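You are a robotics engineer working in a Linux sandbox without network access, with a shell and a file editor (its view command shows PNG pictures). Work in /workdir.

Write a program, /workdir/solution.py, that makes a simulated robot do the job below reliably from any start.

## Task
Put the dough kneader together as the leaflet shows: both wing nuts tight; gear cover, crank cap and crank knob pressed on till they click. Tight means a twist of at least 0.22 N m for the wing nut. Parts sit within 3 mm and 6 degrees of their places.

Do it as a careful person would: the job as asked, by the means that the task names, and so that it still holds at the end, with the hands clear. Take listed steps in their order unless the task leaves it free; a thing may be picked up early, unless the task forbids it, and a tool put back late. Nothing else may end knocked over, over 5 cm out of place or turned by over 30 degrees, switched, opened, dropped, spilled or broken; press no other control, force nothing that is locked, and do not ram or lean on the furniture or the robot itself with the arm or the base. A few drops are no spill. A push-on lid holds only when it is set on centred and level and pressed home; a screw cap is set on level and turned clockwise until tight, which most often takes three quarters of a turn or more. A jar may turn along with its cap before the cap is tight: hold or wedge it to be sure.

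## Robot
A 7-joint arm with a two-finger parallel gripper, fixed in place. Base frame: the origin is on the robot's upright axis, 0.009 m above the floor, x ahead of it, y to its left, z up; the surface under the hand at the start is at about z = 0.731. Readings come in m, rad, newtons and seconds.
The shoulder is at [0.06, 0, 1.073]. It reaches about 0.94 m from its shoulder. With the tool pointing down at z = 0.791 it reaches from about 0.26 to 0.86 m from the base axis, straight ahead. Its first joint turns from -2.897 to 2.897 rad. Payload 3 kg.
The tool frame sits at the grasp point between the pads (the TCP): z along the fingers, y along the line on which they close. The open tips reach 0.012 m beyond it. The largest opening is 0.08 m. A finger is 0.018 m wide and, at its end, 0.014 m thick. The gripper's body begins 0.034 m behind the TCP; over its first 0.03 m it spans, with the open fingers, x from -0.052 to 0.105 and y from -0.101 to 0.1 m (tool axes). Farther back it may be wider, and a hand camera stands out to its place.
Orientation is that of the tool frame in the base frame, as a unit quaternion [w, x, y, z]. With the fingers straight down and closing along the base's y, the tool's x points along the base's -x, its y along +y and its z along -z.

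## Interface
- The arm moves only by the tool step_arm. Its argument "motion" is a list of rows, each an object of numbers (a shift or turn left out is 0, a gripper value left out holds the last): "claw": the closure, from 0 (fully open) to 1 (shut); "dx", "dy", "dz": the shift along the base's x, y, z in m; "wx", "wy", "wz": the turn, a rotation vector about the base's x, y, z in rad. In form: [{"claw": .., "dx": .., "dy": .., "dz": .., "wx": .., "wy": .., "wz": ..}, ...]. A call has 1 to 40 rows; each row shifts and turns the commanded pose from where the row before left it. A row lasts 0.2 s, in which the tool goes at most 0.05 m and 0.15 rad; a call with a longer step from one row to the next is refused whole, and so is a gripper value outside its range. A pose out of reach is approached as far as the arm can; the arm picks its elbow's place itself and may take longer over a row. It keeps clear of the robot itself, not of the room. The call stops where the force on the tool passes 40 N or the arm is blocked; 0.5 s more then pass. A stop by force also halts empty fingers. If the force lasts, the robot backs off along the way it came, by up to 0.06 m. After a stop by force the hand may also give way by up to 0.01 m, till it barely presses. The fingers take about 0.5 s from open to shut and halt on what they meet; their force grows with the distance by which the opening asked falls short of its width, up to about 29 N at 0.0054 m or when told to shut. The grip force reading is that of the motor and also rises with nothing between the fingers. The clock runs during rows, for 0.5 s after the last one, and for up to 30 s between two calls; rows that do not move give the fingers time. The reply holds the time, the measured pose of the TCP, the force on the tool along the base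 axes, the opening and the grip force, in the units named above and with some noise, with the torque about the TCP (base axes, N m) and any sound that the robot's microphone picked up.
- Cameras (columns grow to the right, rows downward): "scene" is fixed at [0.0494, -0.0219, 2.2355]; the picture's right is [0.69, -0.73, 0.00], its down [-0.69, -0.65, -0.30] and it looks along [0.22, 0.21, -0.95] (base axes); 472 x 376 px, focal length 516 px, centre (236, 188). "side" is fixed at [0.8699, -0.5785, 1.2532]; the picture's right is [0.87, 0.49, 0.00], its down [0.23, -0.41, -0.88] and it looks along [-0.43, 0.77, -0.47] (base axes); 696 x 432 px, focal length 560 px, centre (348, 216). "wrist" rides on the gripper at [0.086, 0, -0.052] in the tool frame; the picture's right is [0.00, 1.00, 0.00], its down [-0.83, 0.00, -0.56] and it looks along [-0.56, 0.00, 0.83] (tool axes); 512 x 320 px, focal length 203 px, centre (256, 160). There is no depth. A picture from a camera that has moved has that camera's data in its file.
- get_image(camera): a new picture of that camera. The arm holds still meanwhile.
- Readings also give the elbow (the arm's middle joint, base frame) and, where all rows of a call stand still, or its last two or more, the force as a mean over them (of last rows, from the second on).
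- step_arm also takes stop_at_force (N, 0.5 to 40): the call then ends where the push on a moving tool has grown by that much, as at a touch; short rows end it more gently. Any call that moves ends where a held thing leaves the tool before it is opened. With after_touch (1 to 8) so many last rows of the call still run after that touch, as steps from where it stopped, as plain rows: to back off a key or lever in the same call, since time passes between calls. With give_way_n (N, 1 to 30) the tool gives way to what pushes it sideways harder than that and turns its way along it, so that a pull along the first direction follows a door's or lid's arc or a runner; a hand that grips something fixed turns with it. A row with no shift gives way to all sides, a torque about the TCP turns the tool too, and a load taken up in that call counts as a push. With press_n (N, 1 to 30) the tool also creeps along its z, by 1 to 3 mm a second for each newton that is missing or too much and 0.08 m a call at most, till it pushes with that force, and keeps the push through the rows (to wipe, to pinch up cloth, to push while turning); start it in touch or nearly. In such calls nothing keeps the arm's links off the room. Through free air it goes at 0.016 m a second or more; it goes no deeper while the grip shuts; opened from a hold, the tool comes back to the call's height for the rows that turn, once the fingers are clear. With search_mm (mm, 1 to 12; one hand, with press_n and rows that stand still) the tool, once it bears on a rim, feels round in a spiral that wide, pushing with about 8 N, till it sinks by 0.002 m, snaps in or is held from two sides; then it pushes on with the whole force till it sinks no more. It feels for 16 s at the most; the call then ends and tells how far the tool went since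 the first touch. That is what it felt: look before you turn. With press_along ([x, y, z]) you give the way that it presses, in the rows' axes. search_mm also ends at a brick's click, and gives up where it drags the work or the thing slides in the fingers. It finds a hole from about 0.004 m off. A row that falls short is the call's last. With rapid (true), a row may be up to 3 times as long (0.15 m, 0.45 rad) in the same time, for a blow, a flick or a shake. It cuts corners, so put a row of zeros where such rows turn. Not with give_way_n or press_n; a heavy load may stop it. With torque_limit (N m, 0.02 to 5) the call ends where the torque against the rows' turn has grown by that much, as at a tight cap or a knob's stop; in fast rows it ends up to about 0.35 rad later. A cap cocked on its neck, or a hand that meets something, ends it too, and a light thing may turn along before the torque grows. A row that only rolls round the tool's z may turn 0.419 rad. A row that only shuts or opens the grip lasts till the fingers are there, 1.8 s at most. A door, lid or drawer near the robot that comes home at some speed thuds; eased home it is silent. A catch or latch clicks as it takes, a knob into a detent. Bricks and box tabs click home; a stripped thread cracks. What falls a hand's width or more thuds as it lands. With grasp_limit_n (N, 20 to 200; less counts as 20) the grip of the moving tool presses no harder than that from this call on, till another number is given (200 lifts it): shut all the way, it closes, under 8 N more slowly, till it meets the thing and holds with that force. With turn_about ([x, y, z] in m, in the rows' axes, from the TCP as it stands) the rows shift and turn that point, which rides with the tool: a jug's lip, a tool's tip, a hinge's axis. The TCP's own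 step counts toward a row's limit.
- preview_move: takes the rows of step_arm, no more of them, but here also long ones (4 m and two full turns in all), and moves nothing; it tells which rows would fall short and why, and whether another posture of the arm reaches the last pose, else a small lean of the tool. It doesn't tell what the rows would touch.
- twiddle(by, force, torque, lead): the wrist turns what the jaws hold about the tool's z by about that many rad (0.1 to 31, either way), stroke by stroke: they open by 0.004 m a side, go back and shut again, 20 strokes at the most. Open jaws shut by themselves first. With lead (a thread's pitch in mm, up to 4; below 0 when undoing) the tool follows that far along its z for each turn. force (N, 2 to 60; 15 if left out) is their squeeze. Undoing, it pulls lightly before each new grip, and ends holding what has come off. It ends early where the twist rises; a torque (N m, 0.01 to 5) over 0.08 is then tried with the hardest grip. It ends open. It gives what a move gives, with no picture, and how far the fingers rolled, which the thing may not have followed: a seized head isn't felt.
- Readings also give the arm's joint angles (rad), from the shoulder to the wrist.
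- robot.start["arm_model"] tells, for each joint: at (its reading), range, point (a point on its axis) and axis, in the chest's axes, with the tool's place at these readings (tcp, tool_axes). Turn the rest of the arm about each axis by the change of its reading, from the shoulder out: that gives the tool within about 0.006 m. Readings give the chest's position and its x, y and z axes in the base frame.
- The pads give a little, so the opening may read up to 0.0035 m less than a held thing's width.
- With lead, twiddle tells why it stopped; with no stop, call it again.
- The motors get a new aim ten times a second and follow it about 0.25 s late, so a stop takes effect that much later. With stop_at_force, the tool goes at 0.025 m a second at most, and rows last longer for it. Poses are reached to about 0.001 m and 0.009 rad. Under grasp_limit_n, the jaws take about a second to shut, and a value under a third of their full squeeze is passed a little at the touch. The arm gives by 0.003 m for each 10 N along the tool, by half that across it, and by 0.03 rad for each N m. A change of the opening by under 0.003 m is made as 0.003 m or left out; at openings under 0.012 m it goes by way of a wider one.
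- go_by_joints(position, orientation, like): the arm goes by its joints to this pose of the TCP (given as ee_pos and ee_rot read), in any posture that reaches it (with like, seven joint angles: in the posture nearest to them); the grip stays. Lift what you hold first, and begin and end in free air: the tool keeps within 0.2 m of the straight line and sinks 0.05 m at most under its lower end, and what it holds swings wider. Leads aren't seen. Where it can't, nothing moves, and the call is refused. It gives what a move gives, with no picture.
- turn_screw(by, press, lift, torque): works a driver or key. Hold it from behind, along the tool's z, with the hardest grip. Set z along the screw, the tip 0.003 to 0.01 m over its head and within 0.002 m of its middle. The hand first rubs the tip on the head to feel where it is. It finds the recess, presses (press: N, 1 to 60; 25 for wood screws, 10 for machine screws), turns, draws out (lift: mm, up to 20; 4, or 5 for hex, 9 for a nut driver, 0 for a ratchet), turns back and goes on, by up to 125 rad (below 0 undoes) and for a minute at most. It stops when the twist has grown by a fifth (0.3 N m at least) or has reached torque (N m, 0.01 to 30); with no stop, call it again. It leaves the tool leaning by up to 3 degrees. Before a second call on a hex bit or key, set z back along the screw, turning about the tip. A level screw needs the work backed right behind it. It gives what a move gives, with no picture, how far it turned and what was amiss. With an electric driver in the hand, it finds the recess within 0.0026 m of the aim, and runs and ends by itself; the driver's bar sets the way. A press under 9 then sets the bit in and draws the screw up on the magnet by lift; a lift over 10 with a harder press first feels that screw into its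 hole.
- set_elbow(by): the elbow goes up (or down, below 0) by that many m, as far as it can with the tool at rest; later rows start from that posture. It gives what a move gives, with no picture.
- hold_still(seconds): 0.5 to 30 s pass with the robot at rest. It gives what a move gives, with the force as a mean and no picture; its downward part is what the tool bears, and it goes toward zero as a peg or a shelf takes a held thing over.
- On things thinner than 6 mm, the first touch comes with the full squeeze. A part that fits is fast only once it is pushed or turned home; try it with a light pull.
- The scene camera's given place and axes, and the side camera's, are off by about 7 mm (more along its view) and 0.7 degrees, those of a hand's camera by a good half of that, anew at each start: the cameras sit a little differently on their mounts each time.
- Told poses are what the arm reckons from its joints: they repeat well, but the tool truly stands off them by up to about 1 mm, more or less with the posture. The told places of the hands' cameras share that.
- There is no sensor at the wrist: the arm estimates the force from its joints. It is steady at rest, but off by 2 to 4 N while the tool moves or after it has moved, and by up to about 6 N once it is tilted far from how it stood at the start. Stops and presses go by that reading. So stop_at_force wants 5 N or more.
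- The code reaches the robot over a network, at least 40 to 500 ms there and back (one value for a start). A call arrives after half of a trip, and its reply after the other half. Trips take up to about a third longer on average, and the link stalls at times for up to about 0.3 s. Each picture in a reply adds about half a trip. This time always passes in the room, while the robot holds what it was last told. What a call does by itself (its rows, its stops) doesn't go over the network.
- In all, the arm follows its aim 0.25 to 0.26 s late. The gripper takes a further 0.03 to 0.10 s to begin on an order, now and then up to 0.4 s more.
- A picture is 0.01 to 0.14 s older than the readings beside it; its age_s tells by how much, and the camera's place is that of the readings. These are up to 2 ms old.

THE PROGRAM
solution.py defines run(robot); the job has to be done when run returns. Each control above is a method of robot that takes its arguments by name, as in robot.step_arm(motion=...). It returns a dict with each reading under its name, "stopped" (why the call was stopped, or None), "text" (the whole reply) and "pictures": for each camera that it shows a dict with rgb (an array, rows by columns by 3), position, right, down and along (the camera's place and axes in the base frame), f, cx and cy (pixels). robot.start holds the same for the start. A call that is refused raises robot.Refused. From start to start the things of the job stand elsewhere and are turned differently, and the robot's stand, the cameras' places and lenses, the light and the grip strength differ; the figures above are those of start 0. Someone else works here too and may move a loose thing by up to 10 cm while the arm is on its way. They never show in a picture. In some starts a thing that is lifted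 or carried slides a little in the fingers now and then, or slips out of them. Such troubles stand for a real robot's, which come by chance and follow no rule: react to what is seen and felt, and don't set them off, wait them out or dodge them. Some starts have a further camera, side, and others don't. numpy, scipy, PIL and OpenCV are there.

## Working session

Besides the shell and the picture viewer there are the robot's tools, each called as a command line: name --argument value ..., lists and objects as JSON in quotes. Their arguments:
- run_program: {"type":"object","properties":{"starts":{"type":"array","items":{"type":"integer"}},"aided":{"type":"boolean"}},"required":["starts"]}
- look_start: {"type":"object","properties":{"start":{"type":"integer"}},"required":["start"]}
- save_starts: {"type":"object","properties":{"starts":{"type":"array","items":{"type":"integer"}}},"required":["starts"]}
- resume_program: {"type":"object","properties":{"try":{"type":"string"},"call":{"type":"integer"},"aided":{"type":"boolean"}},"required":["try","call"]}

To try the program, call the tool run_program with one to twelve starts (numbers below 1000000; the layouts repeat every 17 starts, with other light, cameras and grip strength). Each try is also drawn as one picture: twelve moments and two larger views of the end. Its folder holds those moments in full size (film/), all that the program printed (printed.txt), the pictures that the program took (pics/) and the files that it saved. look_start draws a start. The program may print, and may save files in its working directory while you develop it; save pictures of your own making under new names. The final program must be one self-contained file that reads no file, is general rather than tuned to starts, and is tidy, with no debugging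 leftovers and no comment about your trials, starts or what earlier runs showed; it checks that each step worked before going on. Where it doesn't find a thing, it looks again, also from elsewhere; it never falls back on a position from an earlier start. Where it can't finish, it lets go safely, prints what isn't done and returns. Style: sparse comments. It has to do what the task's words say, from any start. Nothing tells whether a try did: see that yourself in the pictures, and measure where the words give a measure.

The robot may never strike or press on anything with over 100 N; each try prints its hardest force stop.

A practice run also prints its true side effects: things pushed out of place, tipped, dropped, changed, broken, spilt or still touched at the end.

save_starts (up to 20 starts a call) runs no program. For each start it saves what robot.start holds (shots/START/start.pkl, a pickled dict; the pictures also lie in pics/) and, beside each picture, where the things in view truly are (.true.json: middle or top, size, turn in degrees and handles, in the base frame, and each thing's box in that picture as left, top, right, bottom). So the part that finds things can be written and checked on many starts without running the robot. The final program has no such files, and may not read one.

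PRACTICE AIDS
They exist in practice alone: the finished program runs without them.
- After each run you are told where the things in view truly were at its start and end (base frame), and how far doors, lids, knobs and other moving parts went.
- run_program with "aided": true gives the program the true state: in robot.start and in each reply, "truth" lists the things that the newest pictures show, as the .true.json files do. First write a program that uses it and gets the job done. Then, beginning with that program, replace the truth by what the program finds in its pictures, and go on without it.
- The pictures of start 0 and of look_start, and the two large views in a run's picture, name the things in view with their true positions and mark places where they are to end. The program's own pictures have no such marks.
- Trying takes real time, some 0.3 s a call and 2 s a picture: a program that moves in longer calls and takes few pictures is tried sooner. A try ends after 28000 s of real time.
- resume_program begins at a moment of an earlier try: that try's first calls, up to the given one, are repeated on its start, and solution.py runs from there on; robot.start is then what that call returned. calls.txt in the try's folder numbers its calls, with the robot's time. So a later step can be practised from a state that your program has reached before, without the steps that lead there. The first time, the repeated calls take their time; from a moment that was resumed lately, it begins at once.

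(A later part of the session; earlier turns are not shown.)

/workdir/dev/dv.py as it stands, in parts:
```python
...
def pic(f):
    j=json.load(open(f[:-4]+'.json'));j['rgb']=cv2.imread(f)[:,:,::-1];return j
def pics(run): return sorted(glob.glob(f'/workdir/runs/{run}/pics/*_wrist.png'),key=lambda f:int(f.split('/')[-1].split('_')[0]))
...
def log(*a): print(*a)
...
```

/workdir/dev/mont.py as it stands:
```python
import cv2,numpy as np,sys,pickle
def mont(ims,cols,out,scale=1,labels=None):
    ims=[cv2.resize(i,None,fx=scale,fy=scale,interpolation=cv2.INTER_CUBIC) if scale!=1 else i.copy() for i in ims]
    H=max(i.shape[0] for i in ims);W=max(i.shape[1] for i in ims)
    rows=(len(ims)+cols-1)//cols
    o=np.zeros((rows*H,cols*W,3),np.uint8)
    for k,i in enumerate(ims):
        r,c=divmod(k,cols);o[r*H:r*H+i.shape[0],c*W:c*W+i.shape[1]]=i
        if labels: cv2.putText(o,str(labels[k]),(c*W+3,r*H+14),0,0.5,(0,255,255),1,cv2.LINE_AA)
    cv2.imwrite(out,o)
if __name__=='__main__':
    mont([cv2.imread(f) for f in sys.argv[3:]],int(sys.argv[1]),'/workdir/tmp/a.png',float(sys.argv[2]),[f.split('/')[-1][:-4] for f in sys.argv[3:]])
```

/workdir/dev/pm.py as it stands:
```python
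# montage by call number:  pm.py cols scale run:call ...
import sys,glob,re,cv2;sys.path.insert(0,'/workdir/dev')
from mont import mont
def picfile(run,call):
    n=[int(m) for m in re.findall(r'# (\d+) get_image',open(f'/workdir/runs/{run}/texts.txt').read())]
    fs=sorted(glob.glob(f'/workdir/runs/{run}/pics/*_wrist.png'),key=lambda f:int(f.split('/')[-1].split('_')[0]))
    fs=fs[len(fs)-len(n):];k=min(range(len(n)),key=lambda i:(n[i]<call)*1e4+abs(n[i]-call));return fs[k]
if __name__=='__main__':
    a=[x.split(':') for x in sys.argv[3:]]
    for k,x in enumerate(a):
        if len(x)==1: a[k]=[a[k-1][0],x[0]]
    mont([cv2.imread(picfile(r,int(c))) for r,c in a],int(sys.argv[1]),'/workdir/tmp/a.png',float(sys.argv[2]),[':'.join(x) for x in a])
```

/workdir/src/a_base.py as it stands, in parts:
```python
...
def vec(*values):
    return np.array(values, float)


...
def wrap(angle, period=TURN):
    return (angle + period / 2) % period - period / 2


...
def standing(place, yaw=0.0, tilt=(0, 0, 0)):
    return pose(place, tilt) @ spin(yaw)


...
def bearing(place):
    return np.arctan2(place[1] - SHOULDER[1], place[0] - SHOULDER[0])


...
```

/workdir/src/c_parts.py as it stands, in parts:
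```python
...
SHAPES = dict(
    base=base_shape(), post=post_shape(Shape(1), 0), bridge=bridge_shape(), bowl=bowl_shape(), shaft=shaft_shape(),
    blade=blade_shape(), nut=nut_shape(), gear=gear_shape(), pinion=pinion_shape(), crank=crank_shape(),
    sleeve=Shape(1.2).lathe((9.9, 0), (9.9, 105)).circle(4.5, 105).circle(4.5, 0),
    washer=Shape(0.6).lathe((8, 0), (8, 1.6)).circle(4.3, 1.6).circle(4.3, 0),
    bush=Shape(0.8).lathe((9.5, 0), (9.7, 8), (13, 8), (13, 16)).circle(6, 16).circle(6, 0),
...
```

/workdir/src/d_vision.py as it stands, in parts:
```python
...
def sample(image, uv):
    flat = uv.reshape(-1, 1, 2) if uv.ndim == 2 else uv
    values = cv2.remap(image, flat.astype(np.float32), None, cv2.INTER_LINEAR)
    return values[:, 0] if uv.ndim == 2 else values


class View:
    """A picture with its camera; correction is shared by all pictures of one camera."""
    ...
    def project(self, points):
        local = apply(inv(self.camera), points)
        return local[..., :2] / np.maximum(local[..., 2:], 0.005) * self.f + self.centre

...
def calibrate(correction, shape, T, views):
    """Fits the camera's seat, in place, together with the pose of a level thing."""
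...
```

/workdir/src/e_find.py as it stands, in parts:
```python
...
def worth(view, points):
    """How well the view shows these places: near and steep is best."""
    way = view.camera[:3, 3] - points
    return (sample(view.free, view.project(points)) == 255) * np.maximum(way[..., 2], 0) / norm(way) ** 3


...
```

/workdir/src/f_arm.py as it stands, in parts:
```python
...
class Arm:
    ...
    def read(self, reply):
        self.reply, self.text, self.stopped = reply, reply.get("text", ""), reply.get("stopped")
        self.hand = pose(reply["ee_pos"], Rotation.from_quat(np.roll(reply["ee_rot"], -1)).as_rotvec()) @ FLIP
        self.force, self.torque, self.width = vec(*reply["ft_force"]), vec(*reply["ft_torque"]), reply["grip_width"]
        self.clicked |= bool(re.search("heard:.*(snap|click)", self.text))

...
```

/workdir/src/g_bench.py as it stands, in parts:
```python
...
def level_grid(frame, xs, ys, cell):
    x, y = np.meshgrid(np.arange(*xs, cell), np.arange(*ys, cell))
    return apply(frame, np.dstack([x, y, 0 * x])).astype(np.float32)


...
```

View /workdir/tmp/a.png

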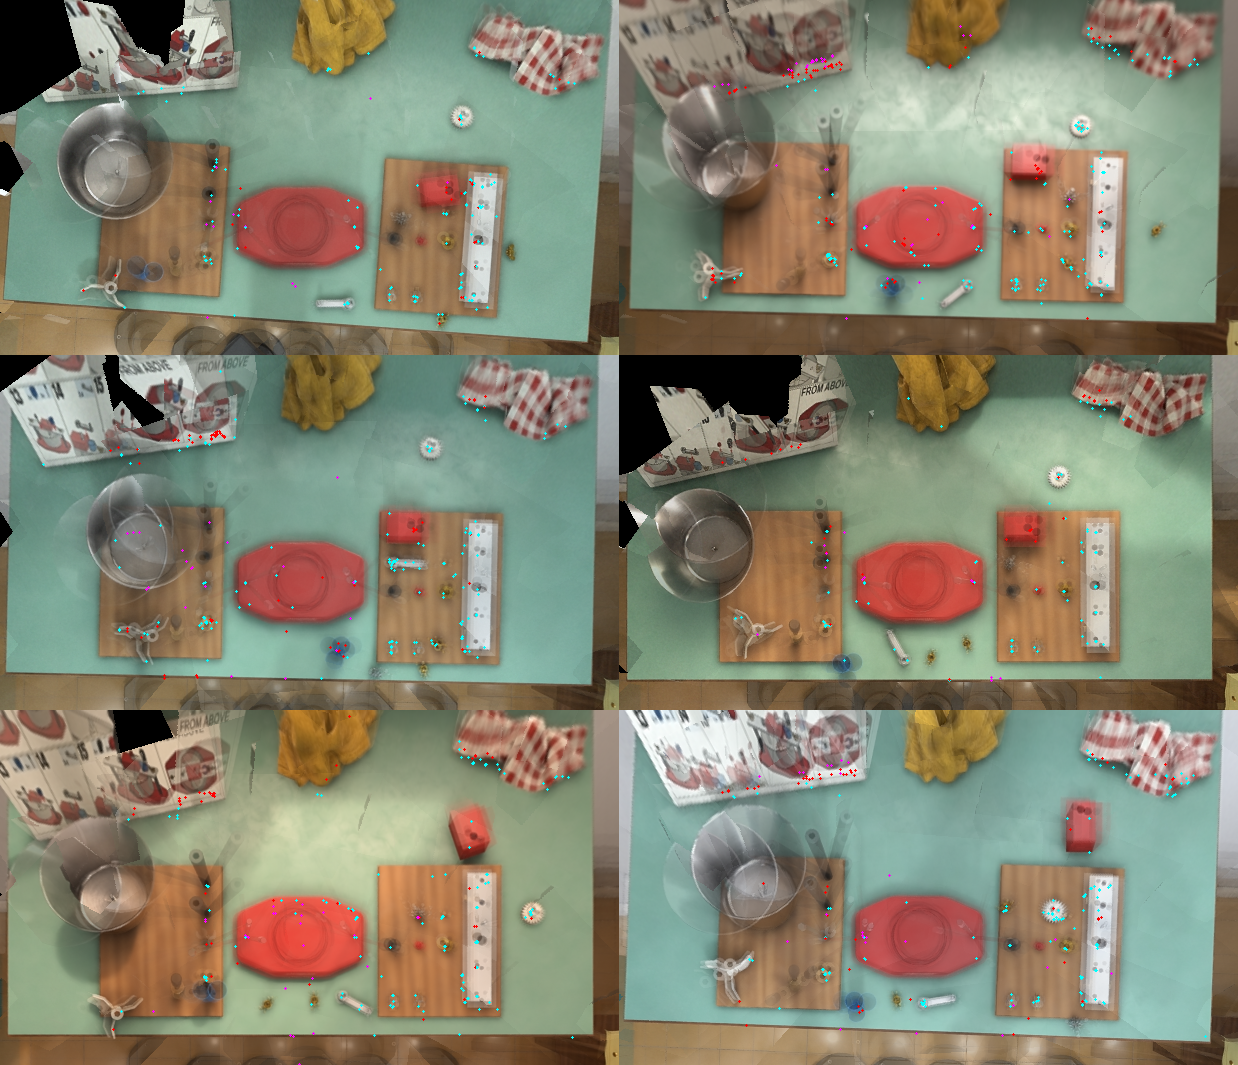

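```bash
cd /workdir && cat >> dev/dv.py <<'E'
import re
def survey_views(run):
    C=np.eye(4);fs=[f for f in pics(run) if not f.endswith('/000_wrist.png')][:18];V=[View(pic(f),C,0.08) for f in fs]
    v=[float(x) for x in re.findall(r'-?\d+\.?\d*',open(f'/workdir/runs/{run}/log.txt').readline())]
    f=bearing(vec(*v[:3])/1000)-np.pi/2
    return V,calibrate(C,SHAPES['base'],standing(vec(*v[:3])/1000,f+wrap(np.radians(v[3])-f,np.pi)),V),C
E
cat > tmp/o4.py <<'E'
exec(open('/workdir/dev/dv.py').read())
for st in (0,1,2,3,5,6,7,8,11,12,13,15):
    V,B,C=survey_views(f'023_start{st}');out=[]
    for name,xs,ys in (('table',(.1,.3),(.2,.3)),('glare',(-.1,.1),(.15,.3)),('near',(-.1,.1),(-.19,-.1)),('wood',(-.4,-.25),(-.15,-.05)),('leaf',(-.3,-.16),(.36,.45)),('cloth',(.04,.14),(.42,.48))):
        g=level_grid(B,xs,ys,.005);c=np.vstack([sample(v.rgb,v.project(g))[worth(v,g)>1] for v in V])
        l=np.log(c+8.);w,y=l[:,0]-l[:,1],l[:,1]-l[:,2]
        out.append(f"{name} w{np.percentile(w*100,[10,50,90]).astype(int)} y{np.percentile(y*100,[10,50,90]).astype(int)}")
    print(st,' '.join(out))
E
python3 tmp/o4.py | sed 's/  */ /g; s/\[ /[/g'
```

```text
0 table w[-23 -19 -17] y[9 11 12] glare w[-24 -20 -15] y[10 11 13] near w[-27 -25 -22] y[9 11 13] wood w[-25 24 28] y[0 32 37] leaf w[-3 -1 67] y[3 5 10] cloth w[18 20 24] y[71 85 91]
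1 table w[-33 -26 -19] y[3 4 6] glare w[-32 -26 -15] y[3 5 7] near w[-33 -30 -28] y[4 6 8] wood w[18 21 23] y[23 27 30] leaf w[-7 -5 55] y[-4 0 1] cloth w[16 18 21] y[62 75 82]
2 table w[-24 -20 -17] y[10 11 13] glare w[-25 -23 -17] y[10 11 13] near w[-25 -23 -21] y[9 11 12] wood w[25 28 30] y[30 34 37] leaf w[-1 1 70] y[2 5 8] cloth w[20 22 25] y[65 80 89]
3 table w[-27 -24 -21] y[4 5 6] glare w[-28 -25 -21] y[4 5 6] near w[-28 -25 -13] y[2 5 6] wood w[20 24 26] y[24 27 31] leaf w[-2 0 69] y[-3 0 2] cloth w[19 20 23] y[60 76 84]
5 table w[-21 -16 -12] y[11 12 13] glare w[-21 -16 -11] y[11 12 13] near w[-23 -22 -19] y[12 13 15] wood w[10 27 30] y[14 34 38] leaf w[-12 1 42] y[6 8 13] cloth w[21 23 26] y[69 83 91]
6 table w[-13 -7 -4] y[8 9 12] glare w[-15 -8 -4] y[7 10 13] near w[-25 -18 -15] y[-7 13 14] wood w[26 33 36] y[28 36 41] leaf w[5 8 70] y[9 11 13] cloth w[27 30 34] y[71 88 97]
7 table w[-18 -13 -11] y[12 13 14] glare w[-18 -15 -11] y[12 13 15] near w[-19 -18 -15] y[11 13 14] wood w[24 33 35] y[30 35 39] leaf w[4 6 78] y[6 9 12] cloth w[26 28 33] y[72 85 95]
8 table w[-27 -22 -16] y[7 8 10] glare w[-29 -24 -16] y[7 9 10] near w[-29 -27 -25] y[7 9 11] wood w[1 22 25] y[8 30 35] leaf w[-4 -2 60] y[0 2 7] cloth w[17 19 23] y[61 78 87]
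11 table w[-18 -13 -9] y[10 12 14] glare w[-22 -14 -7] y[9 11 13] near w[-27 -22 -17] y[-4 11 13] wood w[23 30 33] y[27 34 39] leaf w[0 1 74] y[-1 2 4] cloth w[22 26 31] y[66 81 90]
12 table w[-10 -4 -1] y[19 20 22] glare w[-8 -4 0] y[19 21 22] near w[-12 -11 -7] y[21 22 23] wood w[36 41 44] y[41 46 50] leaf w[-3 12 67] y[13 16 23] cloth w[32 34 39] y[78 94 103]
13 table w[-12 -8 -3] y[10 12 14] glare w[-13 -8 -3] y[10 13 15] near w[-19 -17 -13] y[13 15 17] wood w[28 32 35] y[32 40 45] leaf w[1 6 70] y[6 10 14] cloth w[25 29 32] y[67 84 97]
15 table w[-16 -12 -6] y[15 17 19] glare w[-17 -11 -4] y[16 18 20] near w[-19 -17 -4] y[16 19 21] wood w[11 33 37] y[18 43 49] leaf w[-20 4 19] y[10 14 20] cloth w[24 27 33] y[71 88 101]
```

```bash
cd /workdir && wc -l src/*.py && cat src/a_base.py src/b_shapes.py src/c_parts.py
```

```text
  112 src/a_base.py
  134 src/b_shapes.py
  141 src/c_parts.py
  175 src/d_vision.py
  177 src/e_find.py
  171 src/f_arm.py
  229 src/g_bench.py
  185 src/h_handle.py
  283 src/i_job.py
 1607 total
"""Assembles the dough kneader, steering by the hand camera and by touch."""
import re

import cv2
import numpy as np
from scipy.ndimage import maximum_filter
from scipy.spatial import ConvexHull
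from scipy.spatial.transform import Rotation

MM = 0.001
TURN = 2 * np.pi
UP = np.array([0.0, 0.0, 1.0])


# ---------------------------------------------------------------- poses

def vec(*values):
    return np.array(values, float)


def second(pair):
    return pair[1]


def norm(v):
    return np.linalg.norm(v, axis=-1)


def unit(v):
    return v / np.maximum(norm(v), 1e-12)[..., None]


def wrap(angle, period=TURN):
    return (angle + period / 2) % period - period / 2


def heading(angle):
    return vec(np.cos(angle), np.sin(angle), 0)


def pose(place=(0, 0, 0), turn=(0, 0, 0)):
    T = np.eye(4)
    T[:3, :3] = Rotation.from_rotvec(turn).as_matrix()
    T[:3, 3] = place
    return T


def shift(x=0.0, y=0.0, z=0.0):
    return pose((x, y, z))


def spin(angle):
    return pose(turn=(0, 0, angle))


def inv(T):
    return np.linalg.inv(T)


def apply(T, points):
    return points @ T[:3, :3].T + T[:3, 3]


def turn_of(T):
    return Rotation.from_matrix(T[:3, :3]).as_rotvec()


def tilt_of(T):
    """The shortest turn that takes the vertical to the frame's z."""
    axis = np.cross(UP, T[:3, 2])
    return unit(axis) * np.arctan2(norm(axis), T[2, 2])


def yaw_of(T):
    level = pose(turn=-tilt_of(T)) @ T
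    return np.arctan2(level[1, 0], level[0, 0])


def alike(a, b, distance, angle):
    return norm(a[:3, 3] - b[:3, 3]) < distance and norm(turn_of(inv(a) @ b)) < angle


def standing(place, yaw=0.0, tilt=(0, 0, 0)):
    return pose(place, tilt) @ spin(yaw)


# A "hand" frame is the tool frame turned over: z up the fingers, x away from the camera.
FLIP = pose(turn=(0, np.pi, 0))
SHOULDER = vec(0.06, 0, 1.073)
MOUNT = np.array([[0, 0.82685, 0.56243, -0.0864],
                  [1, 0, 0, 0.0017],
                  [0, 0.56243, -0.82685, 0.0537],
                  [0, 0, 0, 1]])


def bearing(place):
    return np.arctan2(place[1] - SHOULDER[1], place[0] - SHOULDER[0])


def radius(place):
    return norm(place[:2] - SHOULDER[:2])


def leaning(place, yaw, lean):
    """A hand whose fingers point ahead by the angle lean."""
    return standing(place, yaw) @ pose(turn=(0, -lean, 0))


def viewing(target, yaw, lean, distance):
    return leaning(target, yaw, lean) @ pose(-MOUNT[:3, 3] - MOUNT[:3, 2] * distance)


# ---------------------------------------------------------------- shapes (given in mm)

def polygon(r, sides, phase=0.0):
    angles = phase + np.arange(sides) * TURN / sides
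    return r * np.c_[np.cos(angles), np.sin(angles)]


def hexagon(flats):
    return polygon(flats / np.sqrt(3), 6, np.pi / 6)


def rectangle(x0, x1, half):
    return np.array([(x0, -half), (x1, -half), (x1, half), (x0, half)], float)


def cog(count, flank, phase=0.0):
    tooth = [complex(r, -w) for r, w in flank] + [complex(r, w) for r, w in flank[::-1]]
    rim = np.outer(np.exp(1j * (phase + np.arange(count) * TURN / count)), tooth).ravel()
    return np.c_[rim.real, rim.imag]


def at_height(outline, z):
    return np.c_[outline, np.full(len(outline), z)]


class Shape:
    """Edge points, round walls and hiding faces of a rigid thing."""

    def __init__(self, step):
        self.step = step * MM
        self.points, self.tangents = np.zeros((0, 3)), np.zeros((0, 3))
        self.walls, self.faces = np.zeros((0, 5)), np.zeros((0, 3, 3))
        self.cloud = np.zeros((0, 3))

    def _between(self, a, b, step):
        count = max(1, int(round(norm(b - a) / step)))
        return a + np.outer((np.arange(count) + 0.5) / count, b - a)

    def _edge(self, a, b):
        points = self._between(a, b, self.step)
        self.points = np.r_[self.points, points]
        self.tangents = np.r_[self.tangents, np.tile(unit(b - a), (len(points), 1))]

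    def _skin(self, rings, capped=True):
        for low, high in zip(rings, rings[1:]):
            self.cloud = np.vstack([self.cloud] + [self._between(a, b, 4 * MM) for a, b in zip(low, high)])
        for ring in rings:
            self.cloud = np.vstack([self.cloud, ring] + [self._between(a, b, 4 * MM) for a, b in
                                                         zip(ring, np.roll(ring, -1, 0)) if norm(b - a) > 5 * MM])
        if capped:
            rings = [rings[0] * 0 + rings[0].mean(0)] + rings + [rings[-1] * 0 + rings[-1].mean(0)]
        for a, d in zip(rings, rings[1:]):
            b, c = np.roll(a, -1, 0), np.roll(d, -1, 0)
            self.faces = np.r_[self.faces, np.stack([a, b, c], 1), np.stack([a, c, d], 1)]
        normals = np.cross(self.faces[:, 1] - self.faces[:, 0], self.faces[:, 2] - self.faces[:, 0])
        solid = norm(normals) > 1e-9
        self.faces, self.normals = self.faces[solid], unit(normals[solid])
        self.bounds = np.array([self.cloud.min(0), self.cloud.max(0)])

    def line(self, ring):
        for a, b in zip(ring * MM, np.roll(ring * MM, -1, 0)):
            self._edge(a, b)
        return self

    def circle(self, r, z, x=0.0):
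        count = max(14, int(TURN * r * MM / self.step))
        return self.line(at_height(polygon(r / np.cos(np.pi / count), count) + (x, 0), z))

    def socket(self, z):
        return self.line(at_height(hexagon(10.3), z))

    def lathe(self, *profile, x=0.0, sides=16):
        """Profile points are (r, z); a third entry marks a bend that shows no edge."""
        for r, z, *smooth in profile:
            if not smooth:
                self.circle(r, z, x)
        corners = np.array([p[:2] for p in profile]) * MM
        for a, b in zip(corners, corners[1:]):
            if b[1] > a[1]:
                rz = self._between(a, b, self.step)
                slope = (b[0] - a[0]) / (b[1] - a[1])
                self.walls = np.r_[self.walls, [(x * MM, 0, z, r, slope) for r, z in rz]]
        self._skin([at_height(polygon(r, sides) + (x * MM, 0), z) for r, z in corners])
        return self

    def loft(self, *rings):
        for ring in rings:
            self.line(ring)
        rings = [ring * MM for ring in rings]
        ways = unit(np.roll(rings[0], -1, 0) - rings[0])
        for k in np.flatnonzero((ways * np.roll(ways, 1, 0)).sum(1) < 0.7):
            for low, high in zip(rings, rings[1:]):
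                self._edge(low[k], high[k])
        self._skin(rings)
        return self

    def prism(self, outline, z0, z1):
        return self.loft(at_height(outline, z0), at_height(outline, z1))

    def fin(self, outline, thickness, start=(0, 0), angle=0.0):
        """An upright plate; its outline is (distance from start, z)."""
        T = standing((*start, 0), angle)
        return self.loft(*[apply(T, np.array([(x, y, z) for x, z in outline]))
                           for y in (thickness / 2, -thickness / 2)])

    def hides(self, points, eye):
        rays = (points - eye).astype(np.float32)
        spans = (self.bounds - eye)[:, None] / (rays + 1e-9)
        if not (spans.min(0).max(1) < np.minimum(spans.max(0).min(1), 1)).any():
            return np.zeros(len(points), bool)
        faces = self.faces[((self.faces[:, 0] - eye) * self.normals).sum(1) < -1e-5] - eye
        blend = np.linalg.inv(faces).astype(np.float32)
        a, b, c = (rays @ blend[:, :, k].T for k in range(3))
        behind = a + b + c > 1 + (0.4 * MM / norm(rays))[:, None]
        return (behind & (np.minimum(np.minimum(a, b), c) > -1e-4)).any(1)

    def edges(self, eye, most):
        """Points and tangents of the edges and outlines seen from eye."""
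        way = eye - self.walls[:, :3]
        r, slope = self.walls[:, 3], self.walls[:, 4]
        cosine = (r + slope * way[:, 2]) / np.maximum(norm(way[:, :2]), 1e-6)
        has = abs(cosine) < 1
        points, tangents = [self.points], [self.tangents]
        for side in (-1, 1):
            angle = np.arctan2(way[has, 1], way[has, 0]) + side * np.arccos(cosine[has])
            out = np.c_[np.cos(angle), np.sin(angle), 0 * angle]
            points.append(self.walls[has, :3] + out * r[has, None])
            tangents.append(unit(out * slope[has, None] + UP))
        stride = 1 + sum(map(len, points)) // most
        points, tangents = np.vstack(points)[::stride], np.vstack(tangents)[::stride]
        seen = ~self.hides(points, eye)
        return points[seen], tangents[seen]


POST_X, PIN_X, ROD_X, DRIPPER_X, CRANK_ARM = 120, 33, -56, 76, 64
DECK = 20
BRIDGE_TOP = 133
POST_TOP = 142.6


def post_shape(shape, x):
    return shape.lathe((4, DECK), (4, 129), (4, POST_TOP - 2), (3, POST_TOP), x=x)


def base_shape():
    quarter = np.array([(139.7, 39.7), (137, 47.5), (130.5, 54), (66, 82), (55, 84.7)])
    half = np.r_[quarter, quarter[::-1] * (-1, 1)]
    shape = Shape(3).prism(np.r_[half, -half], 4, DECK - 0.7)
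    shape.lathe((62.4, DECK), (62.4, 24.3), (56.4, 24.3), (56.4, DECK), sides=32)
    return post_shape(post_shape(shape, POST_X), -POST_X)


def bridge_shape():
    shape = Shape(2.5).prism(rectangle(-135, 135, 29), 0, 8).lathe((3.9, 8), (3.9, 28), (3, 29.5), x=PIN_X)
    for x, r in ((-POST_X, 4.6), (ROD_X, 4.5), (0, 10), (DRIPPER_X, 6), (POST_X, 4.6)):
        shape.circle(r, 8, x).circle(r, 0, x)
    return shape


def bowl_shape():
    wall = (55, 0), (55, 6, 0), (66, 6, 0), (70.2, 11), (84.7, 90.4), (82.2, 90.4), (68.8, 9.8)
    return Shape(2).lathe(*wall, sides=40).lathe((3.7, 9.8), (3.7, 27.5, 0), (2.4, 29))


def shaft_shape():
    rings = [at_height(hexagon(flats), z) for flats, z in ((10, 24), (10, 127), (7.4, 130))]
    return Shape(1).lathe((11, 0), (11, 24)).circle(4.2, 0).loft(*rings)


def blade_shape():
    shape = Shape(1.2).lathe((11, 20.5), (11, 49.5)).socket(49.5).socket(20.5)
    for angle in np.arange(3) * TURN / 3 - 0.015:
        shape.fin([(11, 0.3), (35.3, 0.3), (35.3, 28.3), (11, 28.3)], 4, angle=angle)
        shape.fin([(0, 0.3), (21, 0.3), (23.8, 3), (23.8, 19), (21, 21.8), (0, 28.3)], 4,
                  35.3 * heading(angle)[:2], angle + 0.49)
    return shape


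def nut_shape():
    shape = Shape(0.7).lathe((7.9, 0), (7.9, 9.8)).circle(4.3, 9.8).circle(4.3, 0)
    for angle in (0, np.pi):
        shape.fin([(7.5, 1), (14, 4.7), (17.8, 12.5), (17.5, 15.8), (13.8, 17.9), (10.7, 17.3), (7.5, 11.2)], 3.7,
                  angle=angle)
    return shape


def gear_shape():
    shape = Shape(1).prism(cog(22, [(19.7, 1.8), (22, 1.3), (24, 0.5)]), 0, 8)
    return shape.lathe((11, 8), (11, 18)).socket(18).socket(0)


def pinion_shape():
    shape = Shape(0.7).prism(cog(10, [(7.5, 1.2), (10, 1.3), (12, 0.5)], TURN / 20), 8, 16).circle(4.2, 0)
    shape.lathe((7.4, 0), (7.4, 8, 0)).lathe((7.4, 16, 0), (7.4, 35.4))
    return shape.prism(hexagon(10), 36, 47.2).lathe((3.5, 49), (3.5, 56), (2.7, 57))


def cover_shape():
    shape = Shape(1.5).prism(rectangle(-29.6, 51, 28.9), 0, 31.5)
    return shape.circle(8, 31.5, PIN_X).line(at_height(rectangle(-27, 48.4, 26.3), 0))


def crank_shape():
    shape = Shape(0.9).lathe((11, 0), (11, 13)).socket(13).socket(0).prism(rectangle(8, CRANK_ARM, 7), 0, 8)
    return shape.lathe((7.5, 0), (7.5, 8), (4, 8), (4, 26), (3, 27), x=CRANK_ARM)


SHAPES = dict(
    base=base_shape(), post=post_shape(Shape(1), 0), bridge=bridge_shape(), bowl=bowl_shape(), shaft=shaft_shape(),
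    blade=blade_shape(), nut=nut_shape(), gear=gear_shape(), pinion=pinion_shape(), crank=crank_shape(),
    sleeve=Shape(1.2).lathe((9.9, 0), (9.9, 105)).circle(4.5, 105).circle(4.5, 0),
    washer=Shape(0.6).lathe((8, 0), (8, 1.6)).circle(4.3, 1.6).circle(4.3, 0),
    bush=Shape(0.8).lathe((9.5, 0), (9.7, 8), (13, 8), (13, 16)).circle(6, 16).circle(6, 0),
    cover=cover_shape(),
    dripper=Shape(1).lathe((3.4, 0), (4.4, 4, 0), (4.4, 17.5), (17, 17.5), (17.5, 44), (16.3, 44), (16, 19, 0), sides=24),
    rod=Shape(1).lathe((4, 0), (4, 65.5), (9, 65.5), (9, 79), (7, 81)),
    knob=Shape(1).lathe((9.5, 0), (9.9, 8.3, 0), (12.8, 19.3, 0), (13, 28.2, 0), (9, 33.9)).circle(4.2, 0),
    cap=Shape(0.7).lathe((9, 0), (9, 8.5), (6, 12)).circle(3.7, 0),
)
HEXES = dict(gear=Shape(0.4).prism(hexagon(10.3), 17.9, 18), pinion=Shape(0.5).prism(hexagon(10), 36, 47.2))


def resting_poses(shape, period, two_faced):
    """The ways in which the shape can lie on a table, upright first."""
    planes, centre = ConvexHull(shape.cloud).equations, shape.cloud.mean(0)
    feet = centre - planes[:, :3] * (planes @ np.r_[centre, 1])[:, None]
    stable = (feet @ planes[:, :3].T + planes[:, 3]).max(1) < 0.2 * MM
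    heights = norm(feet - centre)
    stable &= heights < 2.2 * heights.min()
    rests = [np.eye(4)]
    for up in -planes[stable, :3]:
        side = wrap(np.arctan2(up[1], up[0]), period) if period > 1.5 else 0
        up = heading(side) * norm(up[:2]) + UP * (abs(up[2]) if two_faced else up[2])
        if all(norm(rest[2, :3] - up) > 0.25 for rest in rests):
            T = pose(turn=heading(side - np.pi / 2) * np.arccos(np.clip(up[2], -1, 1)))
            rests.append(shift(z=-apply(T, shape.cloud)[:, 2].min()) @ T)
    return rests


class Kind:
    """period: the turn that leaves it alike (0 if round). spots: balls (x, z, r) that show its tint.
    typical: the share of its edges that pictures show."""

    def __init__(self, name, tint, typical, period, spots, floors=(0, 8)):
        self.name, self.shape, self.tint, self.period, self.typical = name, SHAPES[name], tint, period, typical
        self.spots = np.array([(x, 0, z) for x, z, _ in spots]) * MM
        self.blob = np.mean([r for _, _, r in spots]) * MM
        self.middle = self.spots.mean(0)
        self.floors = np.array(floors) * MM
        self.size = norm(self.shape.cloud - self.middle).max()
        self.span = norm((self.shape.cloud - self.middle)[:, :2]).max()
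        self.rests = resting_poses(self.shape, period, name in ("sleeve", "washer"))


KINDS = {kind.name: kind for kind in (
    Kind("base", "red", 0.68, np.pi, [(0, 19, 80)], (-30, -20, -10, 0, 10, 20, 30)),
    Kind("bridge", "white", 0.78, TURN, [(0, 8, 28)], (0, 8, 20)),
    Kind("bowl", "steel", 0.64, 0, [(0, 80, 70)]),
    Kind("cover", "red", 0.75, TURN, [(11, 20, 26)]),
    Kind("sleeve", "black", 0.74, 0, [(0, 20, 8), (0, 60, 8), (0, 95, 8)]),
    Kind("dripper", "blue", 0.78, 0, [(0, 32, 14)], (0, 8, 16)),
    Kind("blade", "white", 0.63, TURN / 3, [(0, 36, 11)]),
    Kind("crank", "white", 0.63, TURN, [(32, 6, 7)]),
    Kind("gear", "white", 0.38, TURN / 22, [(0, 8, 20)]),
    Kind("knob", "black", 0.69, 0, [(0, 22, 11)]),
    Kind("bush", "brass", 0.74, 0, [(0, 12, 11)]),
    Kind("cap", "red", 0.72, 0, [(0, 7, 7)]),
    Kind("nut", "brass", 0.54, np.pi, [(0, 8, 8)]),
    Kind("rod", "black", 0.55, 0, [(0, 73, 7)]),
    Kind("shaft", "steel", 0.61, TURN / 6, [(0, 22, 8), (0, 60, 5), (0, 95, 5), (0, 126, 5)]),
    Kind("pinion", "steel", 0.34, TURN / 10, [(0, 14, 10), (0, 40, 6)]),
    Kind("washer", "steel", 0.7, 0, [(0, 1, 7)], (0, 8, 16)),
)}
```

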